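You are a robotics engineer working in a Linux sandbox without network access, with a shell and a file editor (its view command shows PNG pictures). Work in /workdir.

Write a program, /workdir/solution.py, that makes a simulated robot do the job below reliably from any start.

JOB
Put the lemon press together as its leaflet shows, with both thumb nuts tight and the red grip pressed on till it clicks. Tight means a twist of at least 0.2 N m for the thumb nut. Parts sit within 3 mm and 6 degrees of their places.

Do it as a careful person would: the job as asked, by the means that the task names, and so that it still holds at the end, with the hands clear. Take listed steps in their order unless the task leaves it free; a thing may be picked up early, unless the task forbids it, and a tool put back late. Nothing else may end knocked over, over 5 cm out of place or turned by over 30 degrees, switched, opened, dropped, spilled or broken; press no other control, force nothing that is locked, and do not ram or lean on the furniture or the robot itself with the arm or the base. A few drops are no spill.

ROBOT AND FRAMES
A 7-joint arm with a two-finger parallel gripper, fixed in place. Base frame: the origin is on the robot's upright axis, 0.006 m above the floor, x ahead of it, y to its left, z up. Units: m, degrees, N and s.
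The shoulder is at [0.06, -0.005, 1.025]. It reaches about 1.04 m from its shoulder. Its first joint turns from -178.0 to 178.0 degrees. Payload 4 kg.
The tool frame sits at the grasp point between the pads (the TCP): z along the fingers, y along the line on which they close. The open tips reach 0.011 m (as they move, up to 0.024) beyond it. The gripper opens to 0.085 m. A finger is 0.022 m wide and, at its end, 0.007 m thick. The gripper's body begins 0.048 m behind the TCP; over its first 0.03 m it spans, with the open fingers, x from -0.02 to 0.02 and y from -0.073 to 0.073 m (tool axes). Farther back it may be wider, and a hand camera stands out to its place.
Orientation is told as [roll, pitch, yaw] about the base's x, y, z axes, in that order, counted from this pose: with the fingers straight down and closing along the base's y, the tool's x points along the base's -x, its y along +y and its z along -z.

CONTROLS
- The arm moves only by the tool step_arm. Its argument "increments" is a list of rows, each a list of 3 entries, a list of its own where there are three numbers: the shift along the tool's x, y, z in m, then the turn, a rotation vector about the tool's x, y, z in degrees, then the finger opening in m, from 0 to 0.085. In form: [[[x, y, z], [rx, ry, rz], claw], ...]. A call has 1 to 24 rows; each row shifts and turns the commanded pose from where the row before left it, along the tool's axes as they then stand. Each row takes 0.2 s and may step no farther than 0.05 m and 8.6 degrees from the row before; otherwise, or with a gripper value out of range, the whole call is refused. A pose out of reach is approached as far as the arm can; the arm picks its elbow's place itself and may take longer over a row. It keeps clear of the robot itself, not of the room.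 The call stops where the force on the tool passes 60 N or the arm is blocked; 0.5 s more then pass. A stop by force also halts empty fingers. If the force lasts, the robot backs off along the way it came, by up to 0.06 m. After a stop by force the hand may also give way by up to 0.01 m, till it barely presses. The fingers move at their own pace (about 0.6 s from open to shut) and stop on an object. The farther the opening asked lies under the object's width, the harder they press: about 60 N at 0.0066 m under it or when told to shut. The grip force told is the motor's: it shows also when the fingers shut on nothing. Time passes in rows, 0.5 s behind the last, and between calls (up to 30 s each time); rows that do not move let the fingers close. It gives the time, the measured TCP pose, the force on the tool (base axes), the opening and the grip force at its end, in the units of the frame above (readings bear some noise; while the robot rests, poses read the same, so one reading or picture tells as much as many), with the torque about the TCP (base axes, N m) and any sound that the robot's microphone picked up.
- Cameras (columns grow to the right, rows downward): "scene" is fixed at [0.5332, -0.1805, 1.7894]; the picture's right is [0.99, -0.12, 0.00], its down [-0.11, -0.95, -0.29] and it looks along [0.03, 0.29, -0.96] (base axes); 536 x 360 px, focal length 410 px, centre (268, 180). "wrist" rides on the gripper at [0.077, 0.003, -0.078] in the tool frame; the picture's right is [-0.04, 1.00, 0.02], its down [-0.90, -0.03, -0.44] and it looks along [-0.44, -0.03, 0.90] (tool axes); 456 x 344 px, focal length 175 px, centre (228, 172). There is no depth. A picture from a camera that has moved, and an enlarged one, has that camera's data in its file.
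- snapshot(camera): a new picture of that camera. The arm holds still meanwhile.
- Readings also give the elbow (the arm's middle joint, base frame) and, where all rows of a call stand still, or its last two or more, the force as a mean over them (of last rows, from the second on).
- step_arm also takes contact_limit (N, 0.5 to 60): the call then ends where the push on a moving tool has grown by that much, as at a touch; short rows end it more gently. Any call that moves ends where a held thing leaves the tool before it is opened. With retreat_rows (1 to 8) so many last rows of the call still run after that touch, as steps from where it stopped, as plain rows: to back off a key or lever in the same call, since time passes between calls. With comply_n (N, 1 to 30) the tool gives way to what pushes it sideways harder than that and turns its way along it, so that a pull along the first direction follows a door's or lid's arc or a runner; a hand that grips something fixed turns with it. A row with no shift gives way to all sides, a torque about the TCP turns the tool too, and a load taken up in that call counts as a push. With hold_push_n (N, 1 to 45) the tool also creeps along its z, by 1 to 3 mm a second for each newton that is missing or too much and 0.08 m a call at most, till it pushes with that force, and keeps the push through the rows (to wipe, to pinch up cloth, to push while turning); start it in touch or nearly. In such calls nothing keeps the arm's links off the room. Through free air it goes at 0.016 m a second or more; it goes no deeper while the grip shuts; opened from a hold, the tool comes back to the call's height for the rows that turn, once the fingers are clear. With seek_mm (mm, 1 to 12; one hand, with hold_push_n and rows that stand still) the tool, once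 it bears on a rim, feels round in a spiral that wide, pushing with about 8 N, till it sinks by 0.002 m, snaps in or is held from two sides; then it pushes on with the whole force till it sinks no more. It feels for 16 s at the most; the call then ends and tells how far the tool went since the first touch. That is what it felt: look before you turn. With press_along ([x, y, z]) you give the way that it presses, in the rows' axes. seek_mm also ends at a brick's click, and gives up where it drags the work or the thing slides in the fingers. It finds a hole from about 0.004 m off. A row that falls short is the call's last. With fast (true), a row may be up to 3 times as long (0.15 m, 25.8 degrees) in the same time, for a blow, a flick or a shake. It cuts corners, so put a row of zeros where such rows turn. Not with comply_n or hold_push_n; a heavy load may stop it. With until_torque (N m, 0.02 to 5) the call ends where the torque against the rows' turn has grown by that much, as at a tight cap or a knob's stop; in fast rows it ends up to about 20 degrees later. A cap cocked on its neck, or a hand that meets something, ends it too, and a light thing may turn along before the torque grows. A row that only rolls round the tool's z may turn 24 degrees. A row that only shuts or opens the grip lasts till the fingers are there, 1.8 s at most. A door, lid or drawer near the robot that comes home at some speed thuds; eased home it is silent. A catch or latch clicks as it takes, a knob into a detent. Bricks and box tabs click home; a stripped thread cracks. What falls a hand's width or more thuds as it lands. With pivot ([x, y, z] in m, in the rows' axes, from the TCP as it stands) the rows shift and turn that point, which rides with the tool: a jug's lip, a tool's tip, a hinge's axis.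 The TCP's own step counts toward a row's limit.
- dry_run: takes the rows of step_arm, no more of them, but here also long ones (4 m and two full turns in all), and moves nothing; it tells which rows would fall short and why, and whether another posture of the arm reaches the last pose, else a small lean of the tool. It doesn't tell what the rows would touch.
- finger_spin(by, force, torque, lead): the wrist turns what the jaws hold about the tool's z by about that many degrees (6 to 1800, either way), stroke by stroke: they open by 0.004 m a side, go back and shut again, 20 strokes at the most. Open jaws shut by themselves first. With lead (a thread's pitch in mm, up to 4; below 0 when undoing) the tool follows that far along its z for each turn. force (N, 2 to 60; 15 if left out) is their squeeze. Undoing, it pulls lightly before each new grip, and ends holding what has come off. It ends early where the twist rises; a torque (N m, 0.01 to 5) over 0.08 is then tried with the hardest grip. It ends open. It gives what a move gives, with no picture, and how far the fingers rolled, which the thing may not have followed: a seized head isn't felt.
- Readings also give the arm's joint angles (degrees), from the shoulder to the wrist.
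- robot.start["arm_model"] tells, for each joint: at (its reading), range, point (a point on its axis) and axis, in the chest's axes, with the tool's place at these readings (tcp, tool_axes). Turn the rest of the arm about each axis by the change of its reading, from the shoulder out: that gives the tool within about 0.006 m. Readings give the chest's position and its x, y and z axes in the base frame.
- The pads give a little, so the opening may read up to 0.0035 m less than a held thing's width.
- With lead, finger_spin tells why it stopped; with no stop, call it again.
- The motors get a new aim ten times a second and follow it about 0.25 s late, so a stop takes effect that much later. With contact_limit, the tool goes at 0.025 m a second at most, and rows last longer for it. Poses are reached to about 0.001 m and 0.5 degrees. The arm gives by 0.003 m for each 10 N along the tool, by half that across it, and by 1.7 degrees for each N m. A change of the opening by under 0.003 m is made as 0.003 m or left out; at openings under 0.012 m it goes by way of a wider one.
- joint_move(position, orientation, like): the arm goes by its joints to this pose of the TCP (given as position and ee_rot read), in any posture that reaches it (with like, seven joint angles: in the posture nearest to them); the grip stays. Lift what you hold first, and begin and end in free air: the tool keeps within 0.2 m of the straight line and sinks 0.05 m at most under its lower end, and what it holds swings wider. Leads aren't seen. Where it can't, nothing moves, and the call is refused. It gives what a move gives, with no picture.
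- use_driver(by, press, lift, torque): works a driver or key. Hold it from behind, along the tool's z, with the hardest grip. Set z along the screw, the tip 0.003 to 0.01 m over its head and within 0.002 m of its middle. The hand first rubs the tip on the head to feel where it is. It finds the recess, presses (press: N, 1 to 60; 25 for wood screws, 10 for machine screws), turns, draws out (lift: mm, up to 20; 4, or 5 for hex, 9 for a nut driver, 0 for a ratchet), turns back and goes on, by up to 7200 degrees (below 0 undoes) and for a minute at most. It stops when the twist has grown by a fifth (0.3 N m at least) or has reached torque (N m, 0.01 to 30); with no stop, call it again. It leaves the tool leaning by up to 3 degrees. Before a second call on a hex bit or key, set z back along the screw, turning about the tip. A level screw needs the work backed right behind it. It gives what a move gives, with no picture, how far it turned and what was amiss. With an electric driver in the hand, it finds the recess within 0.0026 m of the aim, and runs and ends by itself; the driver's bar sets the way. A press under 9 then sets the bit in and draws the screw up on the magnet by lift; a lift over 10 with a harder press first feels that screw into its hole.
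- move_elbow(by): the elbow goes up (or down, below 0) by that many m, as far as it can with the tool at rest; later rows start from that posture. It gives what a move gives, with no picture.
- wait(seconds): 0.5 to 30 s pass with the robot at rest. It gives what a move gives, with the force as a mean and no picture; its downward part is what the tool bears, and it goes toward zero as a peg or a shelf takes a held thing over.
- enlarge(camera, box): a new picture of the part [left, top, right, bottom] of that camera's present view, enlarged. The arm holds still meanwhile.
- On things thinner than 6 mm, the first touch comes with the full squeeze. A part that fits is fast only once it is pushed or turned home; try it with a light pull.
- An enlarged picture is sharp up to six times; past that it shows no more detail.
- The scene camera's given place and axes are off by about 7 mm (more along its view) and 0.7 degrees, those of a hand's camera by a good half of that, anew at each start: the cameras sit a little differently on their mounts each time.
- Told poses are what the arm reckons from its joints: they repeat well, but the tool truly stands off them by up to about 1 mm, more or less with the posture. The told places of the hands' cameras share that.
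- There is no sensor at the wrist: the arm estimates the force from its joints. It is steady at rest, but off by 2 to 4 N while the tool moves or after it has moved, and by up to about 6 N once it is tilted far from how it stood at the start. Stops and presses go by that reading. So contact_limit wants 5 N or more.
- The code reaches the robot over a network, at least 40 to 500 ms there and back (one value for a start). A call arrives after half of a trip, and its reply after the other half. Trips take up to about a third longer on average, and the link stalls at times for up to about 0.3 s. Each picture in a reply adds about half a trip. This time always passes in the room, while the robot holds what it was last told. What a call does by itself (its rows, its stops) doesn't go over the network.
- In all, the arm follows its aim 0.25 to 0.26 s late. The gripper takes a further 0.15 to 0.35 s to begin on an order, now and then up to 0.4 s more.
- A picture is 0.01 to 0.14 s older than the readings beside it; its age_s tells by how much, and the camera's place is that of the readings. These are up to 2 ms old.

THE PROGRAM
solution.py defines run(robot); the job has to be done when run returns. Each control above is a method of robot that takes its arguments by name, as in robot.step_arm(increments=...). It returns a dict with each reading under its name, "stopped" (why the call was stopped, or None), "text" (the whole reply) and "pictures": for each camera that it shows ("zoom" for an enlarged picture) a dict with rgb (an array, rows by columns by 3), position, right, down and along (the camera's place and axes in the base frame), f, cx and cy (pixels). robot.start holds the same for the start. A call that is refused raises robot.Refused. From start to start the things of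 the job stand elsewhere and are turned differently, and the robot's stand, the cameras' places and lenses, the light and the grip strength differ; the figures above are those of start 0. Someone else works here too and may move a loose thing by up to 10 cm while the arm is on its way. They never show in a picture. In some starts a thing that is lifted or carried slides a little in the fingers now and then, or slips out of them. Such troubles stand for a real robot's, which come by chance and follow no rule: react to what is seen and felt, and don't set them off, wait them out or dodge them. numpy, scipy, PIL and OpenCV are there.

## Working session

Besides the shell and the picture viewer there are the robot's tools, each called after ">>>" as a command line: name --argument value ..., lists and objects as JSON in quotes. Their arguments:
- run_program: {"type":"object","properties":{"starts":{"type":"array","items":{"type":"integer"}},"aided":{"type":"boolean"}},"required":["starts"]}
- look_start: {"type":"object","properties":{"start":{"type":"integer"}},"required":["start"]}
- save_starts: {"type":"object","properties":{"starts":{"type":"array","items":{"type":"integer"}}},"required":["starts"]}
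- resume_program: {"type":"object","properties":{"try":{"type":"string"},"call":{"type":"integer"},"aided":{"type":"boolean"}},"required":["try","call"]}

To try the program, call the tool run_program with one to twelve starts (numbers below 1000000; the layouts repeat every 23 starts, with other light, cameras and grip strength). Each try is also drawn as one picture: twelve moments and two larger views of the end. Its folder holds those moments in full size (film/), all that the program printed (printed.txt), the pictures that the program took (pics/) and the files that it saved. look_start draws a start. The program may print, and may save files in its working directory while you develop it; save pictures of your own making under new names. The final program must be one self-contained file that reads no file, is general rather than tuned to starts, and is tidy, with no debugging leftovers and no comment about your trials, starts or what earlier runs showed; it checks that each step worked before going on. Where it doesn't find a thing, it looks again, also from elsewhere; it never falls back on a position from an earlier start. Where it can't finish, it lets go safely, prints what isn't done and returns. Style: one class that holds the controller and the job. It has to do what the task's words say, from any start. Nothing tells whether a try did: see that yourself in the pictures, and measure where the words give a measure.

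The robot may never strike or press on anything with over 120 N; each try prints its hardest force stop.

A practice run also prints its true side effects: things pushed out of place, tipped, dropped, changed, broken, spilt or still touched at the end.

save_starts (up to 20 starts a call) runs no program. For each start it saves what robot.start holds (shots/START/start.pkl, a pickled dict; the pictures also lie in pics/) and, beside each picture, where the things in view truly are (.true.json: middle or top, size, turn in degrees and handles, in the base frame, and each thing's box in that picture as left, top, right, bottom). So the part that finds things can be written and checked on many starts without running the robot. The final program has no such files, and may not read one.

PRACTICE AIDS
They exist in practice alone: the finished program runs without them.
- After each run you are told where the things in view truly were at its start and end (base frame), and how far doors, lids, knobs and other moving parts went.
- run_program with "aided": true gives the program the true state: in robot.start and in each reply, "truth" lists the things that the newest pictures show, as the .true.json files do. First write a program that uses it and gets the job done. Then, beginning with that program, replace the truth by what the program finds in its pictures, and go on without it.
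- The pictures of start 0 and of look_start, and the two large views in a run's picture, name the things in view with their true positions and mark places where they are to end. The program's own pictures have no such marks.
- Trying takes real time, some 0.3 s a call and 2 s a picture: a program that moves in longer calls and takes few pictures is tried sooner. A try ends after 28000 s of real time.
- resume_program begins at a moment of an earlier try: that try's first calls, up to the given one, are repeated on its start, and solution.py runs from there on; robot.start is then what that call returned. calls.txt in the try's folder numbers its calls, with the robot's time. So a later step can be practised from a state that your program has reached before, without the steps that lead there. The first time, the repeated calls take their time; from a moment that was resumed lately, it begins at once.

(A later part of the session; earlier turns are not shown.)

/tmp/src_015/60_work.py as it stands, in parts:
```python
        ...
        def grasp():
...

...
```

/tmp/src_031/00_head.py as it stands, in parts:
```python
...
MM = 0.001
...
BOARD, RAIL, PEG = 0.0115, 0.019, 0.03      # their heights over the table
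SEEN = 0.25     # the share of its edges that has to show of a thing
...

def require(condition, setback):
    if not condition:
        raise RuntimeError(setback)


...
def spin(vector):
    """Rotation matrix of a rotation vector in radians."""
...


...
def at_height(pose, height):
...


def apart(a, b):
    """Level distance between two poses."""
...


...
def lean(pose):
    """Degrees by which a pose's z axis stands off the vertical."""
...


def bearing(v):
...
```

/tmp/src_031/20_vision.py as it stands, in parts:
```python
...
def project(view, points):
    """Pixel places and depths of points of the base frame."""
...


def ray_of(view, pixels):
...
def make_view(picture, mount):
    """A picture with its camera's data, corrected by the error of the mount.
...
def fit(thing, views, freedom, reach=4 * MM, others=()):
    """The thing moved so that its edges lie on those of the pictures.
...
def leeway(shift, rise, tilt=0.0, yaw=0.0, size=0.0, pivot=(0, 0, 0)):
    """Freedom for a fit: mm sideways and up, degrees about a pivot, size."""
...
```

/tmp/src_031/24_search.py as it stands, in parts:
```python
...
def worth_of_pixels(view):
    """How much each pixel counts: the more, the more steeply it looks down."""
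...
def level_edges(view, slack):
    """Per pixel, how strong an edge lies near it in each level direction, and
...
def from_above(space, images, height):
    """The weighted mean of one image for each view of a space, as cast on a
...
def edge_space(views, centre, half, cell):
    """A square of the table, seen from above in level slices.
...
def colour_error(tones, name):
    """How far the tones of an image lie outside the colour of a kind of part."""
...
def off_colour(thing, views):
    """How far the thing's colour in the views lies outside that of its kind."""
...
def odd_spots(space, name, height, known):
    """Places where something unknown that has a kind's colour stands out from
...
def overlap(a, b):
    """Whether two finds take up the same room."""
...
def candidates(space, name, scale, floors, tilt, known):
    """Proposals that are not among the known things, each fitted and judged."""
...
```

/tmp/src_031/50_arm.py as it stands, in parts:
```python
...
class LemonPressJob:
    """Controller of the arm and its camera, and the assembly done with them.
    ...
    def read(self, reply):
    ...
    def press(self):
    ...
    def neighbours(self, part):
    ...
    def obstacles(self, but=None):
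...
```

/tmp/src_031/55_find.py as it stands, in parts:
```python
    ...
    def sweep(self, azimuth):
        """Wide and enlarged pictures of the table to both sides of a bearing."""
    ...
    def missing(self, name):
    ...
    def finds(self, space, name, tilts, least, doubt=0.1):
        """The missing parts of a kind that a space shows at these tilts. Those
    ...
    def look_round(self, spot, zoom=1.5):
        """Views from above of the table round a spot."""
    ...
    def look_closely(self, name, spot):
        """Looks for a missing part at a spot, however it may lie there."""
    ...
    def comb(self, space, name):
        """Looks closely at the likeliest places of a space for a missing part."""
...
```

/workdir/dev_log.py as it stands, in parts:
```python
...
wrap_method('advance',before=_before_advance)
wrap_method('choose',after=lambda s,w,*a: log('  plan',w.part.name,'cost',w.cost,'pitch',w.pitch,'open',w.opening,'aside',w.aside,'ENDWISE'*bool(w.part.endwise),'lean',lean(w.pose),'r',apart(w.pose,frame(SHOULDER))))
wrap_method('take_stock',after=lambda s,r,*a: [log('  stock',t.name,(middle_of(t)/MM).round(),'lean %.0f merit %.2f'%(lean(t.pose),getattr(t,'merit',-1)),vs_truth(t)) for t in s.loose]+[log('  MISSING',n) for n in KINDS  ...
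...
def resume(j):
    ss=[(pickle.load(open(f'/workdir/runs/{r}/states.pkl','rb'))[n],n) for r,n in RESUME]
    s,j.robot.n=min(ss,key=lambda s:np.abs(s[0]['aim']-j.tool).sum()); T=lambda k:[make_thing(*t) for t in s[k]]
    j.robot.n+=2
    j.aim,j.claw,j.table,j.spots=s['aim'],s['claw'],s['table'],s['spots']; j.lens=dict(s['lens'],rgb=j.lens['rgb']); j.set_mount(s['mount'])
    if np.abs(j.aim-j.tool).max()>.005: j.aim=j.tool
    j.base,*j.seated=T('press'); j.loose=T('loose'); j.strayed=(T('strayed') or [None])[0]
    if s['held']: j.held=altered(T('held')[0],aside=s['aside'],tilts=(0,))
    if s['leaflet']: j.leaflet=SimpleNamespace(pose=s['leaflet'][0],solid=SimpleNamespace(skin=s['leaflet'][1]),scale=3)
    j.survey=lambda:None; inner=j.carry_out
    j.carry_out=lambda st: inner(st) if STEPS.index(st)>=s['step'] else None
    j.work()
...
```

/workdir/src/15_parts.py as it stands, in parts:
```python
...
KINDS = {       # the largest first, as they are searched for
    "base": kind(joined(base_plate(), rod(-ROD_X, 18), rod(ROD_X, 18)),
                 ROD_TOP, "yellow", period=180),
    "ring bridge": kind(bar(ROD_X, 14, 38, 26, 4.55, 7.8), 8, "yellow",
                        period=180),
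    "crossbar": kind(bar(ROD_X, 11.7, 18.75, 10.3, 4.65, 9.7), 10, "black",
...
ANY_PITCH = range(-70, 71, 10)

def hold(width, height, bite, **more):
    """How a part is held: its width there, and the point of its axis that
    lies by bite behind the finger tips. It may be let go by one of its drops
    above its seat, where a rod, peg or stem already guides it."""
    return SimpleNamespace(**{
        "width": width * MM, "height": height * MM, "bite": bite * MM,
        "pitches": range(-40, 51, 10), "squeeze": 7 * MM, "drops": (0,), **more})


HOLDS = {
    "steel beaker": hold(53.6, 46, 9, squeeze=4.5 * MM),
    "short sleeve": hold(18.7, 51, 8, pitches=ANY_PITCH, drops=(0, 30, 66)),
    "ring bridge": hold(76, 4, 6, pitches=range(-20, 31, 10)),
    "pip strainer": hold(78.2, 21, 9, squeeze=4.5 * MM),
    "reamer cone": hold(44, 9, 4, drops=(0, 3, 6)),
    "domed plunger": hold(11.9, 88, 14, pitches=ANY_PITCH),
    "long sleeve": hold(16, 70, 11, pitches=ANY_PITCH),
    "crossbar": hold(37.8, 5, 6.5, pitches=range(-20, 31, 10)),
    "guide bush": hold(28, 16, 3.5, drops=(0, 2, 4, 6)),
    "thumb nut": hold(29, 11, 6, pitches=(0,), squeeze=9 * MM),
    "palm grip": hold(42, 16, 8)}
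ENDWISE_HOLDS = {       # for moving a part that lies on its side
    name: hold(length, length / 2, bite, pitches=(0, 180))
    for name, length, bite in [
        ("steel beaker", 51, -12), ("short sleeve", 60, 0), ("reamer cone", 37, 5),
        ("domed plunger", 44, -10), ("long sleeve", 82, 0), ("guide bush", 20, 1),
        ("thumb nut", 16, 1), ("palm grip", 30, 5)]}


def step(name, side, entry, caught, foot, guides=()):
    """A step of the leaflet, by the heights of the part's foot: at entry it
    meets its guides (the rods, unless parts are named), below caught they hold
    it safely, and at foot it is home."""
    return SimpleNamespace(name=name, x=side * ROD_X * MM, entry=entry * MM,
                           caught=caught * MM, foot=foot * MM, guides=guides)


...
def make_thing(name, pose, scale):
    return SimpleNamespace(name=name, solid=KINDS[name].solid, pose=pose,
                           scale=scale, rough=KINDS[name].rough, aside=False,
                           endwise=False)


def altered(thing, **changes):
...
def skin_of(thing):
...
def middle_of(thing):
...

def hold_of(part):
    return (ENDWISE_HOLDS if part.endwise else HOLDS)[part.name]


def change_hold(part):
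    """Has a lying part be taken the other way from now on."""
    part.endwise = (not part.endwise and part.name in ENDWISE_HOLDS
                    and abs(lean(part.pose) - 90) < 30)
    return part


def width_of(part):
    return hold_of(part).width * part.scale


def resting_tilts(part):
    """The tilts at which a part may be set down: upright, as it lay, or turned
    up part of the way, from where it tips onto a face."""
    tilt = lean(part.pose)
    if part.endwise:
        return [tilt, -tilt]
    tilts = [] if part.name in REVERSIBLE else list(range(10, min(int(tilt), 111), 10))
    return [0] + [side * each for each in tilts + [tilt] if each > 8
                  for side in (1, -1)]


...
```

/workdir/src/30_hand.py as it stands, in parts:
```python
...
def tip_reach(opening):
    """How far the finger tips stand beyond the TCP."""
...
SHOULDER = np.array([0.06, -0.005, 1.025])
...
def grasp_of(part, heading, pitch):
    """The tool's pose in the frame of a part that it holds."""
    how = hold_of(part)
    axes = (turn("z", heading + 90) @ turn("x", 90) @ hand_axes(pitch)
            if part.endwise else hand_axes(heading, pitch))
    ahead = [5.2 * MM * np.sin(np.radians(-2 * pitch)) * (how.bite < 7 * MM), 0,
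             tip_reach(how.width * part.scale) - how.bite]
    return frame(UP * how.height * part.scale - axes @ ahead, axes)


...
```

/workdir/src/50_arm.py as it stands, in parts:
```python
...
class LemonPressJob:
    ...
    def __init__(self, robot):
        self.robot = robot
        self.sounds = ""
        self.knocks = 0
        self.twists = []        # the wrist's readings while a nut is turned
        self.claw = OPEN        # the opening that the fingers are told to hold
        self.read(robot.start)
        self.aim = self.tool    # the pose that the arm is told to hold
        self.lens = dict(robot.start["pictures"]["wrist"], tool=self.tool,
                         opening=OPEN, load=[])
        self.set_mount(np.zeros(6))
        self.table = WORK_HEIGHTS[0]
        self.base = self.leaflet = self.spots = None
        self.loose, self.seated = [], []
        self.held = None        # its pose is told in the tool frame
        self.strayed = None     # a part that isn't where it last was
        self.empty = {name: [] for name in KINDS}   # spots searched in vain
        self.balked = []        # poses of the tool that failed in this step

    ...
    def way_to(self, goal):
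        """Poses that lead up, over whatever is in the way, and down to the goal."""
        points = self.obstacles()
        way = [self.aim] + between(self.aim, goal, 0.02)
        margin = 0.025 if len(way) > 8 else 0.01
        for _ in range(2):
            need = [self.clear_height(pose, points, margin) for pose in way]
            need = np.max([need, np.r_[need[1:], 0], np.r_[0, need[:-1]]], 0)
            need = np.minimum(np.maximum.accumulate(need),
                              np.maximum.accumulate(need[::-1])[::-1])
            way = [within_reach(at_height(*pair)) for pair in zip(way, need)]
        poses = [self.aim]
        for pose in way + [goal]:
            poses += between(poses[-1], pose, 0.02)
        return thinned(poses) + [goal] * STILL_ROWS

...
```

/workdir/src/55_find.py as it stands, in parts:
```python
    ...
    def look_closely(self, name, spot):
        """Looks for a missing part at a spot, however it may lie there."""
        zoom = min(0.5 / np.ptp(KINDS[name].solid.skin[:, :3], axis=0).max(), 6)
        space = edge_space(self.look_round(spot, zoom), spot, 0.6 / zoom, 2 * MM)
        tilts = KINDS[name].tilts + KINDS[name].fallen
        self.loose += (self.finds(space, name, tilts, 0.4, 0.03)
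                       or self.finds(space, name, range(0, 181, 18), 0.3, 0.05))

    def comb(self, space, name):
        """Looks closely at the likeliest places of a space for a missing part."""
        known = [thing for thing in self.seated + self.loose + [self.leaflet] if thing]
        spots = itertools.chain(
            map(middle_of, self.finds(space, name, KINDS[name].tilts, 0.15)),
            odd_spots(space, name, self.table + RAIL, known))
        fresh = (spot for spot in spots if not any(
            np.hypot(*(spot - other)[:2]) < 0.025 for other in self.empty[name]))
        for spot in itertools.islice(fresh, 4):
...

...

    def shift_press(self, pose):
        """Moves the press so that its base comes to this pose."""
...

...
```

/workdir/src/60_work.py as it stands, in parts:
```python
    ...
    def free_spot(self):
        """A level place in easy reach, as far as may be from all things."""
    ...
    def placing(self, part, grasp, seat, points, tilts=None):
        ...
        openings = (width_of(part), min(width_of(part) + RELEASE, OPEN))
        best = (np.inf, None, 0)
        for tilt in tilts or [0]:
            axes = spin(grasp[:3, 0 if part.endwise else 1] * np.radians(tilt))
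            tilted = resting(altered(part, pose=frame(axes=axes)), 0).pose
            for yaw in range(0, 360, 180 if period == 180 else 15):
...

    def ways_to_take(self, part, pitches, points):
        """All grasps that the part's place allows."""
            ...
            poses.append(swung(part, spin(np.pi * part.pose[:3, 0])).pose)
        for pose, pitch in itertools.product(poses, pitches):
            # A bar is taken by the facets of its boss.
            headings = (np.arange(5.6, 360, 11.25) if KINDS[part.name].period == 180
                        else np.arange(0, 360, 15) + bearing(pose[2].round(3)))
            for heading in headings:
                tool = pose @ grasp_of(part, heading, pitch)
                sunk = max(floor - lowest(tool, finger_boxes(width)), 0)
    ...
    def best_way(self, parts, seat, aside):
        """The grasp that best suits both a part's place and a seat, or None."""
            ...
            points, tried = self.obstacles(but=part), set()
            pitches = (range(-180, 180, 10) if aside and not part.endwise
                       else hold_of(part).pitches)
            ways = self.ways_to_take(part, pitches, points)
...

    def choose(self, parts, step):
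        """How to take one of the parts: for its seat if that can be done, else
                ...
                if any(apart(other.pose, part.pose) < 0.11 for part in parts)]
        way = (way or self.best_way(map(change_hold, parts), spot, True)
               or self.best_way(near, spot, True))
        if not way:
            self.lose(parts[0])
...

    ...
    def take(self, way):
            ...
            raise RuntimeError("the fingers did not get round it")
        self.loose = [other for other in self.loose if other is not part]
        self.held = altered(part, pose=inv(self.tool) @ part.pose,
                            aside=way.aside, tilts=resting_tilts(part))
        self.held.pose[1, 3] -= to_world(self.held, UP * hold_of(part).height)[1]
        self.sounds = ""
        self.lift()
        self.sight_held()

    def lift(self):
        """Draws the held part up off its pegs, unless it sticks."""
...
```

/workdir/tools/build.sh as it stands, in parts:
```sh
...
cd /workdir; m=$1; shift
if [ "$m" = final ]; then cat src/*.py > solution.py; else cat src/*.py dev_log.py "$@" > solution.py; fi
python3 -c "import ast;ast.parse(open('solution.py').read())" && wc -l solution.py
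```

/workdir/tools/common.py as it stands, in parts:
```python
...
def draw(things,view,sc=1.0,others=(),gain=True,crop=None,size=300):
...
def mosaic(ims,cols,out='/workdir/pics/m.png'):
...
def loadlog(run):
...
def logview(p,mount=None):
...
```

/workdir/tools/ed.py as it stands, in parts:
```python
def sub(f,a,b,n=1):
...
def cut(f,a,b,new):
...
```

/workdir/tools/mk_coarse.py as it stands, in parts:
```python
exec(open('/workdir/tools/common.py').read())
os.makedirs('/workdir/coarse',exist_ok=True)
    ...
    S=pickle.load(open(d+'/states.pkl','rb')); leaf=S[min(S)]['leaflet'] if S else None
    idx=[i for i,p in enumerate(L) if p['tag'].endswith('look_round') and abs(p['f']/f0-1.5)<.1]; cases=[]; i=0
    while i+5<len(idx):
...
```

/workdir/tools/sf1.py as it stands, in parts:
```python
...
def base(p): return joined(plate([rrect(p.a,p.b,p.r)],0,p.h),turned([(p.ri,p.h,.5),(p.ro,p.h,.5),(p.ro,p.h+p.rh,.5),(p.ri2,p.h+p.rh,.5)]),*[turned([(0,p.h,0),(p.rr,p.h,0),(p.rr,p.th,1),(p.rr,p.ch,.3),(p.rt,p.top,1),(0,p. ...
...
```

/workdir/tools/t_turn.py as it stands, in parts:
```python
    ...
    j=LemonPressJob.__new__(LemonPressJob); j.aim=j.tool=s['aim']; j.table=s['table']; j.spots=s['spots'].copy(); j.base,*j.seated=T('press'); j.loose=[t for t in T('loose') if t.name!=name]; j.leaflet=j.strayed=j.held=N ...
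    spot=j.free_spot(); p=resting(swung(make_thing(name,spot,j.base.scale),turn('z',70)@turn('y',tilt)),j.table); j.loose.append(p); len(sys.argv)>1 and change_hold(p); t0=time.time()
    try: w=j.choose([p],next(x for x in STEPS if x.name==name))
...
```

```bash
cd /workdir && cat > tools/t_coarse1.py <<'EOF'
exec(open('/workdir/tools/common.py').read())
def maps(space,tb,known,name=None):
    out={}; A=[];B=[];C=[];D=[]
    for view in space.views:
        ground=cv2.medianBlur(view.rgb,2*int(.12*view.f)+1)+0.
        odd=(view.rgb-ground)/(ground+30)
        counts=100*worth_of_pixels(view)[...,0]
        for thing in known:
            cv2.fillConvexPoly(counts,cv2.convexHull(np.int32(project(view,skin_of(thing))[0].clip(-3000,3000))),0)
        counts=cv2.erode(counts,None,iterations=3)
        ce=colour_error(view.rgb/view.white,name) if name else 0*counts
        o=abs(odd).max(2).clip(0,1)
        A.append(np.dstack([o*counts,np.minimum(o*3,1)*counts,(o-4*ce).clip(0)*counts,counts,counts]).astype(np.int8))
        B.append(level_edges(view,1.2*MM)*(counts>0)[...,None].astype(np.int8))
    out['odd']=from_above(space,A,tb+RAIL)
    out['edge']=np.array([from_above(space,B,tb+h*MM) for h in (4,12,20,28,40)])
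    out['corner']=space.corner
    return out
R=[]
for f in sorted(glob.glob('/workdir/coarse/0*.pkl'))[int(sys.argv[1])::2]:
    D=pickle.load(open(f,'rb')); base=make_thing(*D['base']); tb=base.pose[2,3]
    leaf=[SimpleNamespace(pose=D['leaf'][0],solid=SimpleNamespace(skin=D['leaf'][1]),scale=3)] if D['leaf'] else []
    sv=edge_space([logview(p,D['mount']) for p in D['tiles']],base.pose[:3,3],.64,2*MM); before=maps(sv,tb,[]); del sv
    cs=[]
    for c in D['cases']:
        if abs(c['spot']-c['centre'])[:2].max()>.25: continue
        V=[logview(p) for p in c['pics']]; sp=edge_space(V,c['spot'],.26,2*MM); known=V[-1].press[1:]+V[-1].loose+leaf
        old=list(itertools.islice(odd_spots(sp,c['name'],tb+RAIL,known),20))
        cs.append(dict(c,pics=None,old=old,now=maps(sp,tb,known,c['name'])))
    pickle.dump((before,cs),open(f.replace('coarse/','coarse/m'),'wb'))
EOF
(python3 tools/t_coarse1.py 0 & python3 tools/t_coarse1.py 1; wait); cat > tools/t_coarse2.py <<'EOF'
exec(open('/workdir/tools/common.py').read())
def rank(m,c):
    n=len(m); m=cv2.GaussianBlur(np.float32(m),(0,0),5); cells=np.mgrid[:n,:n].T; pl=c['now']['corner']+cells*.002
    m*=abs(np.linalg.norm(pl-SHOULDER[:2],axis=2)-.65)<.35+.07; m*=np.exp(-4*np.square(cells/n-.5).sum(2))
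    for k in range(20):
        s=cv2.minMaxLoc(m)[3]
        if np.linalg.norm(pl[s[::-1]]-c['centre'][:2])<tol(c): return k
        cv2.circle(m,s,25,0,-1)
    return 20
tol=lambda c: .025+.3*np.ptp(KINDS[c['name']].solid.skin[:,:3],axis=0).max()
T=[]
for f in sorted(glob.glob('/workdir/coarse/m*.pkl')):
    b,cs=pickle.load(open(f,'rb'))
    for c in cs:
        n=c['now']; sh=(b['corner']-n['corner'])/.002; N=n['odd'].shape[1]
        W=lambda im,d: cv2.dilate(cv2.warpAffine(np.float32(im),np.c_[np.eye(2),sh],(N,N),borderValue=100),np.ones((d,d),np.uint8))
        old=next((k for k,s in enumerate(c['old']) if np.linalg.norm(s[:2]-c['centre'][:2])<tol(c)),20)
        o=np.float32(n['odd']); e=np.float32(n['edge']).max(0); be=b['edge'].max(0)
        d1=(o[0]-W(b['odd'][0],5)).clip(0); d2=(o[1]-W(b['odd'][1],5)).clip(0)
        d3=(e.max(0)-W(be.max(0),5)).clip(0); d4=np.max([e[w]-W(be[w],5) for w in range(8)],0).clip(0)
        r=[old,rank(d1,c),rank(d2,c),rank(d3**2,c),rank(d4**2,c),rank(d1+o[2]*.5,c),rank(d2+o[2],c),rank(d4*o[0],c),rank(d4*(o[0]+2*o[2]),c)]
        T.append(r)
        if max(r)>2: print(f[-11:-4],c['k'],c['name'],c['tilt'],r)
T=np.array(T); print(len(T),(T<1).sum(0),(T<4).sum(0),(T<10).sum(0))
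EOF
python3 tools/t_coarse2.py
```

```text
m029_72 52 thumb nut 95 [17, 20, 20, 20, 20, 20, 20, 20, 20]
m029_76 52 thumb nut 95 [20, 20, 20, 20, 20, 20, 20, 20, 20]
034_115 97 steel beaker 0 [7, 0, 0, 0, 0, 1, 0, 0, 0]
034_118 151 ring bridge 13 [2, 3, 0, 1, 2, 1, 0, 2, 0]
034_118 657 guide bush 90 [6, 2, 0, 0, 0, 3, 2, 2, 2]
034_119 285 domed plunger 116 [2, 1, 1, 6, 1, 1, 1, 1, 1]
034_123 94 ring bridge 0 [20, 20, 20, 7, 5, 20, 20, 7, 7]
112 [ 98 104 105 101 101 105 106 101 106] [107 109 109 108 109 109 109 109 109] [109 109 109 110 110 109 109 110 110]
```

```bash
cd /workdir && cat > tools/mk_close.py <<'EOF'
exec(open('/workdir/tools/common.py').read())
os.makedirs('/workdir/close',exist_ok=True)
for d in sys.argv[1:]:
    L=loadlog(d); f0=min(p['f'] for p in L)
    idx=[i for i,p in enumerate(L) if p['tag'].endswith('look_round') and p['f']/f0>2.2]; cases=[]; i=0
    while i+5<len(idx):
        if idx[i+5]-idx[i]!=5: i+=1; continue
        P=L[idx[i]:idx[i]+6]; k=idx[i]; i+=6; q=P[-1]; known=[make_thing(*t) for t in q['press']+q['loose']]
        V=[logview(p) for p in P]; tb=known[0].pose[2,3]; c=[]
        for v in V:
            r=ray_of(v,np.array([v.rgb.shape[1::-1]])/2)[0]; c.append(v.eye+r*(tb+RAIL-v.eye[2])/r[2])
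        spot=np.median(c,0)
        for name in KINDS:
            if name=='base' or sum(t.name==name for t in known)>=KINDS[name].count: continue
            t=max(q['truth'][name],key=lambda t:min([np.linalg.norm(middle_of(o)-t['centre']) for o in known if o.name==name]+[1]))
            there=np.linalg.norm(spot-t['centre'])<.03+.3*np.ptp(KINDS[name].solid.skin[:,:3],axis=0).max()
            if sum(x['name']==name and x['there']==there and (not there or np.linalg.norm(np.subtract(x['centre'],t['centre']))<.01) for x in cases)>=(1 if there else 4): continue
            cases.append(dict(k=k,name=name,centre=t['centre'],tilt=t['tilt'],pics=P,spot=spot,there=there,zoom=q['f']/f0,run=d[5:].replace('start','')))
    pickle.dump(cases,open('/workdir/close/'+d.split('/')[-1].replace('start','')+'.pkl','wb')); print(d[5:],len(cases),end='; '); del L
EOF
python3 tools/mk_close.py runs/034_* runs/031_start{92,101}; cat > tools/t_close.py <<'EOF'
exec(open('/workdir/tools/common.py').read())
import time
def job(c):
    V=[logview(p) for p in c['pics']]; j=LemonPressJob.__new__(LemonPressJob); j.base,*j.seated=V[-1].press; j.loose=list(V[-1].loose); j.table=j.base.pose[2,3]; j.held=j.leaflet=None; j.tool=V[-1].tool
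    j.look_round=lambda *a:V; return j,V
if __name__=='__main__' and len(sys.argv)>1:
  C=[c for f in sorted(glob.glob('/workdir/close/*.pkl')) for c in pickle.load(open(f,'rb')) if c['there']==(len(sys.argv)<3)]; ok=[]
  for c in C[int(sys.argv[1])::2]:
    j,V=job(c); n=len(j.loose); j.look_closely(c['name'],c['spot']); p=(j.loose[n:] or [None])[0]
    e=p and np.linalg.norm(middle_of(p)-c['centre'])/MM
    if (p and e<6 and p.merit>.45) if c['there'] else not p: ok.append(1); continue
    print(c['run'],c['k'],c['name'],c['tilt'],p and f'lean {lean(p.pose):.0f} merit {p.merit:.2f} sup {p.support:.2f} weak {p.weakest:.2f} ev {p.evidence:.0f} col {off_colour(p,V):.2f} err {e:.0f}',flush=True)
  print('ok',len(ok))
EOF
time (python3 tools/t_close.py 0 & python3 tools/t_close.py 1; wait)
```

```text
034_start115 21; 034_start116 6; 034_start118 22; 034_start119 12; 034_start121 3; 034_start123 8; 034_start124 21; 034_start125 4; 031_start92 1; 031_start101 6; 034_115 296 long sleeve 90 lean 90 merit 0.43 sup 0.47 weak 0.42 ev 202 col 0.00 err 3
034_118 969 guide bush 90 None
034_118 169 ring bridge 13 None
034_119 303 domed plunger 116 None
034_124 252 reamer cone 0 lean 0 merit 0.44 sup 0.58 weak 0.43 ev 200 col 0.05 err 2
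034_124 58 short sleeve 105 lean 77 merit 0.44 sup 0.52 weak 0.39 ev 249 col 0.00 err 1
034_125 212 domed plunger 108 lean 108 merit 0.38 sup 0.44 weak 0.34 ev 654 col 0.00 err 1
ok 31
034_125 178 domed plunger 108 lean 108 merit 0.39 sup 0.49 weak 0.34 ev 711 col 0.00 err 1
ok 33
real	1m53.820s
user	3m31.180s
sys	0m1.290s
```

```bash
cd /workdir && cat > /tmp/t.py <<'EOF'
import sys; sys.argv=sys.argv[:1]
exec(open('/workdir/tools/t_close.py').read())
ims=[]
for run,k in (('034_118',969),('034_118',169),('034_119',303),('034_125',178)):
    c=next(c for c in pickle.load(open(f'/workdir/close/{run}.pkl','rb')) if c['k']==k); j,V=job(c); name=c['name']
    space=edge_space(V,c['spot'],.6/c['zoom'],2*MM); fl=j.table+np.array([0,BOARD,RAIL][:2+(KINDS[name].period==180)])
    F=sorted([p for t in range(0,181,18) for p in candidates(space,name,j.base.scale,fl,t,[])],key=lambda p:-p.support*min(1,p.evidence/50))
    print(run,name,c['tilt'],((c['spot']-c['centre'])/MM).round(),'h',round((c['centre'][2]-j.table)/MM))
    for p in F[:2]: print(f'   lean {lean(p.pose):.0f} merit {p.merit:.2f} sup {p.support:.2f} weak {p.weakest:.2f} ev {p.evidence:.0f} col {off_colour(p,V):.2f}',((middle_of(p)-c['centre'])/MM).round(),(skin_of(p)[:,2].min()-j.table)//MM,[o.name for o in j.loose+j.seated if overlap(p,o)])
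    ims+=[draw([F[0]],V[i],.75) for i in (0,3)]
mosaic(ims,4)
EOF
python3 /tmp/t.py
```

```text
034_118 guide bush 90 [28. 23.  7.] h 12
   lean 89 merit 0.51 sup 0.54 weak 0.49 ev 243 col 0.00 [ 0. -1. -1.] -2.0 ['thumb nut']
   lean 90 merit 0.51 sup 0.54 weak 0.49 ev 243 col 0.00 [ 0. -2. -1.] -2.0 ['thumb nut']
034_118 ring bridge 13 [-27. -40.  -4.] h 23
   lean 13 merit 0.66 sup 0.69 weak 0.65 ev 1157 col 0.00 [ 2. -1. -1.] 11.0 ['long sleeve']
   lean 13 merit 0.66 sup 0.69 weak 0.65 ev 1156 col 0.00 [ 2. -1. -1.] 11.0 ['long sleeve']
034_119 domed plunger 116 [ 15. -44.  -8.] h 27
   lean 116 merit 0.69 sup 0.71 weak 0.68 ev 874 col 0.00 [ 0. -0. -0.] -1.0 ['thumb nut']
   lean 116 merit 0.62 sup 0.67 weak 0.60 ev 824 col 0.00 [-0. -0. -0.] -1.0 ['thumb nut']
034_125 domed plunger 108 [ 34. -27.  -1.] h 20
   lean 108 merit 0.39 sup 0.49 weak 0.34 ev 711 col 0.00 [0. 1. 0.] -1.0 []
   lean 106 merit 0.16 sup 0.28 weak 0.10 ev 401 col 0.00 [8. 8. 1.] -1.0 []
```

View /workdir/pics/m.png

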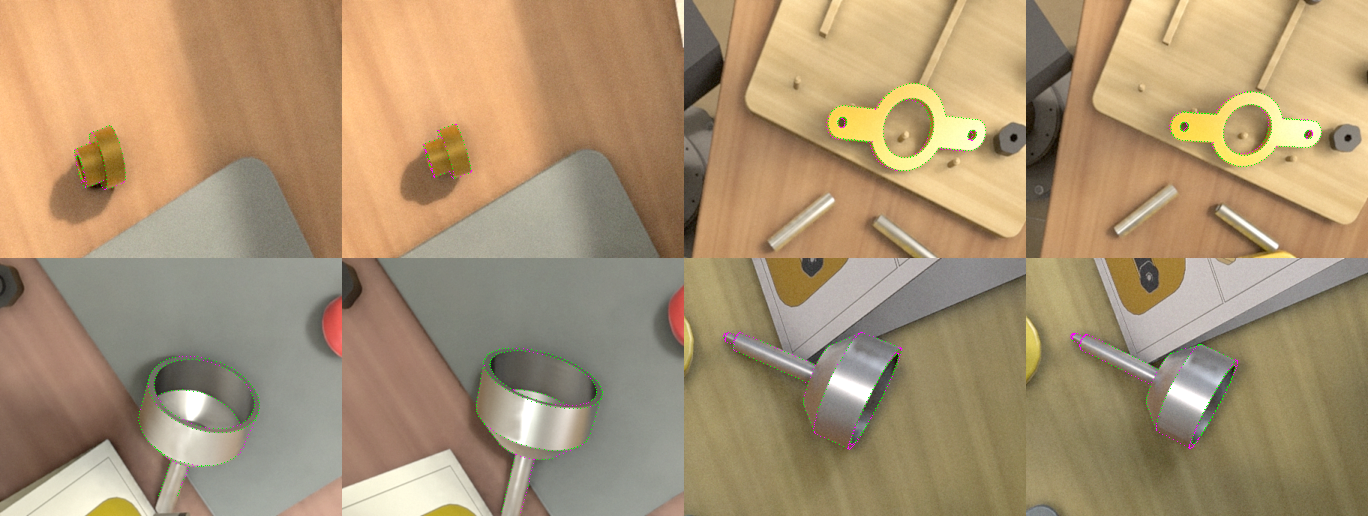

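```bash
cd /workdir && cat > /tmp/t.py <<'EOF'
exec(open('/workdir/tools/common.py').read())
R=[]
for f in sorted(glob.glob('/workdir/coarse/03*.pkl'))[int(sys.argv[1])::2]:
    D=pickle.load(open(f,'rb'))
    for c in D['cases']:
        V=[logview(p) for p in c['pics']]; loose=V[-1].loose
        for t in loose:
            d=np.linalg.norm((t.pose[:3,3]-c['spot'])[:2])
            if d>.3: continue
            g=fit(altered(t,rough=.6*MM),V,leeway(3,3,3,3),5*MM,[o for o in V[-1].press+loose if o is not t and apart(o.pose,t.pose)<.2])
            e=min(np.linalg.norm(middle_of(t)-q['centre']) for q in V[-1].truth[t.name])
            R.append((e/MM,g.support,g.evidence,g.odds,d,t.name,f[-11:-4],c['k']))
pickle.dump(R,open(f'/tmp/R{sys.argv[1]}.pkl','wb'))
EOF
(python3 /tmp/t.py 0 & python3 /tmp/t.py 1; wait); python3 - <<'EOF'
import pickle
R=sum((pickle.load(open(f'/tmp/R{i}.pkl','rb')) for i in (0,1)),[])
P=lambda r:print('err %.0f sup %.2f ev %.0f odds %.0f d %.2f'%r[:5],*r[5:])
T=sorted([r for r in R if r[0]<7],key=lambda r:r[1]); S=sorted([r for r in R if r[0]>=7],key=lambda r:-r[1])
print(len(T),len(S)); [P(r) for r in T[:12]]; print(); [P(r) for r in S[:22]]
EOF
```

```text
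192 24
err 1 sup 0.00 ev 0 odds 0 d 0.29 ring bridge 034_119 52
err 1 sup 0.05 ev 20 odds -161 d 0.03 long sleeve 034_123 94
err 1 sup 0.14 ev 47 odds -101 d 0.22 long sleeve 031_101 158
err 1 sup 0.15 ev 42 odds -85 d 0.27 long sleeve 031_101 158
err 2 sup 0.17 ev 49 odds -82 d 0.19 long sleeve 034_118 89
err 1 sup 0.17 ev 58 odds -96 d 0.24 long sleeve 034_124 277
err 1 sup 0.18 ev 52 odds -76 d 0.15 long sleeve 034_118 503
err 1 sup 0.20 ev 55 odds -66 d 0.16 long sleeve 034_121 52
err 2 sup 0.21 ev 67 odds -75 d 0.15 long sleeve 034_118 58
err 1 sup 0.21 ev 103 odds -116 d 0.16 long sleeve 034_118 579
err 1 sup 0.22 ev 38 odds -38 d 0.30 long sleeve 034_124 320
err 1 sup 0.23 ev 95 odds -91 d 0.08 long sleeve 034_124 52

err 7 sup 0.54 ev 864 odds 149 d 0.03 ring bridge 034_118 428
err 8 sup 0.50 ev 50 odds 5 d 0.29 guide bush 034_123 158
err 8 sup 0.48 ev 194 odds 13 d 0.25 guide bush 034_123 175
err 8 sup 0.44 ev 263 odds -6 d 0.13 guide bush 034_123 141
err 122 sup 0.12 ev 40 odds -116 d 0.02 thumb nut 034_118 657
err 93 sup 0.06 ev 24 odds -152 d 0.05 long sleeve 034_118 428
err 95 sup 0.06 ev 23 odds -159 d 0.02 long sleeve 034_119 145
err 93 sup 0.05 ev 20 odds -161 d 0.02 long sleeve 034_118 151
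err 84 sup 0.05 ev 19 odds -166 d 0.04 long sleeve 034_115 128
err 114 sup 0.04 ev 18 odds -166 d 0.02 long sleeve 034_119 145
err 153 sup 0.04 ev 13 odds -143 d 0.06 thumb nut 034_119 285
err 95 sup 0.04 ev 15 odds -167 d 0.03 long sleeve 034_118 151
err 107 sup 0.04 ev 22 odds -247 d 0.22 guide bush 034_124 303
err 107 sup 0.04 ev 22 odds -254 d 0.27 guide bush 034_124 320
err 107 sup 0.04 ev 21 odds -240 d 0.28 guide bush 034_124 385
err 20 sup 0.04 ev 12 odds -144 d 0.02 thumb nut 034_116 58
err 153 sup 0.03 ev 12 odds -144 d 0.06 thumb nut 034_119 266
err 107 sup 0.03 ev 7 odds -85 d 0.22 guide bush 034_124 277
err 84 sup 0.03 ev 5 odds -63 d 0.25 long sleeve 034_115 197
err 93 sup 0.02 ev 3 odds -70 d 0.21 long sleeve 034_118 503
err 67 sup 0.02 ev 6 odds -143 d 0.06 palm grip 034_119 219
err 84 sup 0.02 ev 2 odds -53 d 0.19 long sleeve 034_115 231
```

```bash
cd /workdir && cat > /tmp/e.py <<'EOF'
exec(open('/workdir/tools/ed.py').read())
# holds
cut('15','def hold(','def step(','''def hold(width, height, bite, **more):
    """How a part is held: its width there, and the point of its axis that
    lies by bite behind the finger tips and by out toward the camera. It may be
    let go by one of its drops above its seat, where a rod, peg or stem already
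    guides it."""
    return SimpleNamespace(**{
        "width": width * MM, "height": height * MM, "bite": bite * MM, "out": 0,
        "endwise": False, "pitches": range(-40, 51, 10), "squeeze": 7 * MM,
        "drops": (0,), **more})


def by_ends(length, bite):
    return hold(length, length / 2, bite, endwise=True, pitches=(0, 180))


HOLDS = {   # the one for fitting a part first, then those for moving a fallen one
    "steel beaker": [hold(53.6, 46, 9, squeeze=4.5 * MM), by_ends(51, -12)],
    "short sleeve": [hold(18.7, 51, 8, pitches=ANY_PITCH, drops=(0, 30, 66)),
                     by_ends(60, 0)],
    "ring bridge": [hold(76, 4, 6, pitches=range(-20, 31, 10)),
                    hold(28, 4, 6, out=50 * MM)],
    "pip strainer": [hold(78.2, 21, 9, squeeze=4.5 * MM)],
    "reamer cone": [hold(44, 9, 4, drops=(0, 3, 6)), by_ends(37, 5)],
    "domed plunger": [hold(11.9, 88, 14, pitches=ANY_PITCH), hold(11.9, 68, 6),
                      by_ends(44, -10)],
    "long sleeve": [hold(16, 70, 11, pitches=ANY_PITCH), by_ends(82, 0)],
    "crossbar": [hold(37.8, 5, 6.5, pitches=range(-20, 31, 10)),
                 hold(23.4, 5, 6.5, out=50 * MM)],
    "guide bush": [hold(28, 16, 3.5, drops=(0, 2, 4, 6)), by_ends(20, 1)],
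    "thumb nut": [hold(29, 11, 6, pitches=(0,), squeeze=9 * MM), by_ends(16, 1)],
    "palm grip": [hold(42, 16, 8), by_ends(30, 5)]}


''')
sub('15','endwise=False)','hold=0)')
cut('15','def hold_of','def width_of','''def hold_of(part):
    return HOLDS[part.name][part.hold]


''')
sub('15','    if part.endwise:','    if hold_of(part).endwise:')
sub('30','if part.endwise else','if how.endwise else')
sub('30','''    ahead = [5.2 * MM * np.sin(np.radians(-2 * pitch)) * (how.bite < 7 * MM), 0,
             tip_reach(how.width * part.scale) - how.bite]
''','''    corner = 5.2 * MM * np.sin(np.radians(-2 * pitch)) * (how.bite < 7 * MM)
    ahead = [how.out + corner, 0, tip_reach(how.width * part.scale) - how.bite]
''')
sub('60','''            axes = spin(grasp[:3, 0 if part.endwise else 1] * np.radians(tilt))
''','''            axes = spin(hinge * np.radians(tilt))
''')
sub('60','''        best = (np.inf, None, 0)
''','''        hinge = grasp[:3, 0 if hold_of(part).endwise else 1]
        best = (np.inf, None, 0)
''')
sub('60','''        for pose, pitch in itertools.product(poses, pitches):
            # A bar is taken by the facets of its boss.
            headings = (np.arange(5.6, 360, 11.25) if KINDS[part.name].period == 180
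                        else np.arange(0, 360, 15) + bearing(pose[2].round(3)))
            for heading in headings:
''','''        for pose, pitch in itertools.product(poses, pitches):
            headings = np.arange(0, 360, 15) + bearing(pose[2].round(3))
            if KINDS[part.name].period == 180:      # an arm, or the boss's facets
                headings = (0, 180) if hold_of(part).out else np.arange(5.6, 360, 11.25)
            for heading in headings:
''')
sub('60','if aside and not part.endwise','if aside and not hold_of(part).endwise')
sub('60','and not part.endwise\n','and not part.hold\n')
sub('60','''        way = (way or self.best_way(map(change_hold, parts), spot, True)
               or self.best_way(near, spot, True))
''','''        for _ in HOLDS[parts[0].name][1:]:
            way = way or self.best_way(filter(self.change_hold, parts), spot, True)
        way = way or self.best_way(near, spot, True)
''')
sub('60','''    def choose(self''','''    def change_hold(self, part):
        """Has a fallen part be taken by its next hold; tells whether it has one."""
        fallen = (part.pose[2, 3] < self.table + BOARD if KINDS[part.name].period == 180
                  else abs(lean(part.pose) - 90) < 30)
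        last, part.hold = part.hold, int(fallen) * (part.hold + 1) % len(HOLDS[part.name])
        return part.hold != last

    def choose(self''')
sub('60','            change_hold(part)','            self.change_hold(part)')
sub('60','''        self.sounds = ""
        self.lift()''','''        self.sounds, self.looks[part.name] = "", []
        self.lift()''')
# low carry
sub('50','''        margin = 0.025 if len(way) > 8 else 0.01
''','''        if self.held:       # a load is carried low and raised late
            way = [at_height(pose, min(pose[2, 3], max(
                self.aim[2, 3], goal[2, 3] - 1.2 * apart(pose, goal)))) for pose in way]
        margin = 0.025 if len(way) > 8 else 0.01
''')
# search
sub('50','''        self.empty = {name: [] for name in KINDS}   # spots searched in vain''','''        self.looks = {name: [] for name in KINDS}   # where each was looked for''')
cut('55','        fresh = (spot for','    def shift_press','''        fresh = (spot for spot in spots if MOST_LOOKS > sum(
            np.hypot(*(spot - other)[:2]) < 0.025 for other in self.looks[name]))
        for spot in itertools.islice(fresh, 4):
            parts = self.look_closely(name, spot)
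            self.loose += parts
            self.looks[name] += [spot] * (1 if parts else MOST_LOOKS)
            if not self.missing(name):
                return

    def review(self, space, name):
        """Combs a space for a part, and for others that have left their places."""
        names = [name]
        for part in self.loose:
            found = fit(altered(part, rough=0.6 * MM), space.views,
                        leeway(3, 3, 3, 3), 5 * MM, self.neighbours(part))
            if found.support < SEEN / 2 and found.odds < -40:
                self.forget(part)
                names.append(part.name)
        for each in filter(self.missing, dict.fromkeys(names)):
            self.comb(space, each)

    def search(self, name):
        """Looks for a missing part near where it last was, then everywhere."""
        strayed, self.strayed = self.strayed, None
        if strayed:
            spot = strayed.pose[:3, 3]
            self.review(edge_space(self.look_round(spot), spot, 0.26, 2 * MM),
                        strayed.name)
        if self.missing(name):
            spot = self.base.pose[:3, 3]
            _, tiles = self.sweep(bearing(spot - SHOULDER) + np.random.uniform(-9, 9))
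            views = [make_view(tile, self.mount) for tile in tiles]
            self.review(edge_space(views, spot, 0.7, 2 * MM), name)

    def forget(self, part):
        self.loose = [other for other in self.loose if other is not part]

    def lose(self, part):
        self.forget(part)
        self.strayed = part

''')
sub('55','''        self.loose += (self.finds(space, name, tilts, 0.4, 0.03)
                       or self.finds(space, name, range(0, 181, 18), 0.3, 0.05))''','''        return (self.finds(space, name, tilts, 0.4, 0.03)
                or self.finds(space, name, range(0, 181, 18), 0.3, 0.05))''')
sub('55','"""Looks for a missing part at a spot, however it may lie there."""','"""The missing parts of a kind at a spot, however they may lie there."""')
sub('60','''        self.loose = [other for other in self.loose if other is not part]
        self.held''','''        self.forget(part)
        self.held''')
sub('00','''

def require''','''MOST_LOOKS = 3      # at a spot that shows a part which then can't be had


def require''')
s=open('/workdir/src/00_head.py').read().replace('gets\nMOST_LOOKS','gets\nMOST_LOOKS').replace('getsMOST','gets\nMOST'); open('/workdir/src/00_head.py','w').write(s)
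sub('dev_log.py',"'ENDWISE'*bool(w.part.endwise)","f'HOLD{w.part.hold}'*bool(w.part.hold)")
sub('tools/t_close.py',"n=len(j.loose); j.look_closely(c['name'],c['spot']); p=(j.loose[n:] or [None])[0]","p=(j.look_closely(c['name'],c['spot']) or [None])[0]")
sub('tools/t_turn.py',"change_hold(p)","j.change_hold(p)"); sub('tools/t_turn.py',"w.part.endwise","w.part.hold")
EOF
python3 /tmp/e.py; sed -n 26,33p src/00_head.py; cat > tools/t_plan.py <<'EOF'
import sys; A=sys.argv[1:]; sys.argv=sys.argv[:1]
exec(open('/workdir/tools/t_close.py').read())
for a in A:
    run,k=a.split(',')
    c=next(c for c in pickle.load(open(f'/workdir/close/{run}.pkl','rb')) if c['k']==int(k)); j,V=job(c); name=c['name']
    S=pickle.load(open('/workdir/runs/'+run.replace('_','_start')+'/states.pkl','rb')); s=S[min(S)]
    j.spots=s['spots']; j.leaflet=SimpleNamespace(pose=s['leaflet'][0],solid=SimpleNamespace(skin=s['leaflet'][1]),scale=3); j.strayed=None; j.balked=[]; j.aim=j.tool
    j.loose=[t for t in j.loose if min(np.linalg.norm(middle_of(t)-q['centre']) for q in V[-1].truth[t.name])<.02]
    p,=j.look_closely(name,c['spot']); j.loose.append(p)
    print(run,k,name,'leaflet gap',cKDTree(skin_of(j.leaflet)).query(skin_of(p))[0].min().round(3))
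    for h in range(len(HOLDS[name])):
        p.hold=h; w=j.best_way([p],j.free_spot(),True); n=len(list(j.ways_to_take(p,hold_of(p).pitches if hold_of(p).endwise else range(-180,180,10),j.obstacles(but=p))))
        print('   hold',h,'grasps',n,w and f'pitch {w.pitch} cost {w.cost:.0f} slant {180-lean(w.pose@w.grasp):.0f}')
EOF
python3 tools/t_plan.py 034_125,178 034_125,212 034_119,272 034_119,303 034_121,132 034_118,169 034_118,969; sed -n '/^def leaflet_among/,$p' src/22_calibrate.py
```

```text
BOARD, RAIL, PEG = 0.0115, 0.019, 0.03      # their heights over the table
SEEN = 0.25     # the share of its edges that has to show of a thing
STILL_ROWS = 2  # let the arm come to rest after a fast move
MOST_ACTIONS = 18   # takes, puts and checks that one step of the leaflet gets
MOST_LOOKS = 3      # at a spot that shows a part which then can't be had


def require(condition, setback):
034_125 178 domed plunger leaflet gap 0.001
   hold 0 grasps 0 None
   hold 1 grasps 0 None
   hold 2 grasps 6 pitch 0 cost 89 slant 35
034_125 212 domed plunger leaflet gap 0.01
   hold 0 grasps 0 None
   hold 1 grasps 0 None
   hold 2 grasps 0 None
034_119 272 domed plunger leaflet gap 0.002
   hold 0 grasps 11 pitch 130 cost 36 slant 16
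   hold 1 grasps 0 None
   hold 2 grasps 3 pitch 180 cost 103 slant 50
034_119 303 domed plunger leaflet gap 0.002
   hold 0 grasps 0 None
   hold 1 grasps 0 None
   hold 2 grasps 6 pitch 0 cost 103 slant 39
034_121 132 ring bridge leaflet gap 0.145
   hold 0 grasps 74 pitch 0 cost 3 slant 0
   hold 1 grasps 4 pitch -30 cost 4 slant 30
034_118 169 ring bridge leaflet gap 0.211
   hold 0 grasps 190 pitch 10 cost 2 slant 5
   hold 1 grasps 7 pitch 0 cost 5 slant 13
034_118 969 guide bush leaflet gap 0.121
   hold 0 grasps 61 pitch 70 cost 12 slant 20
   hold 1 grasps 14 pitch 0 cost 59 slant 0
def leaflet_among(features, table):
    """The slanted sheet that most features above the table lie on, as a thing."""
    high = features[features[:, 2] > table + 0.03]
    if len(high) < 20:
        return None
    a, b, c = high[np.random.default_rng(0).integers(len(high), size=(3, 400))]
    normals = unit(np.cross(b - a, c - a))
    near = abs(high @ normals.T - (a * normals).sum(1)) < 4 * MM
    steep = np.linalg.norm(normals * LEVEL, axis=1) > 0.5
    points = high[near[:, (near.sum(0) * steep).argmax()]]
    points = points[cKDTree(points).query(points, 4)[0][:, 3] < 0.07]
    if len(points) < 15:
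        return None
    normal = np.linalg.svd(points - points.mean(0), False)[2][2]
    across = unit(np.cross(UP, normal))
    pose = frame(points.mean(0), np.c_[across, np.cross(normal, across), normal])
    x, y, _ = apply(inv(pose), points).T / MM
    left, right, top = x.min() - 30, x.max() + 30, y.max() + 80
    foot = (table - pose[2, 3]) / pose[2, 1] / MM
    sheet = np.array([[left, foot], [right, foot], [right, top], [left, top]])
    return SimpleNamespace(solid=plate([sheet / 3], 0, 1), pose=pose, scale=3)
```

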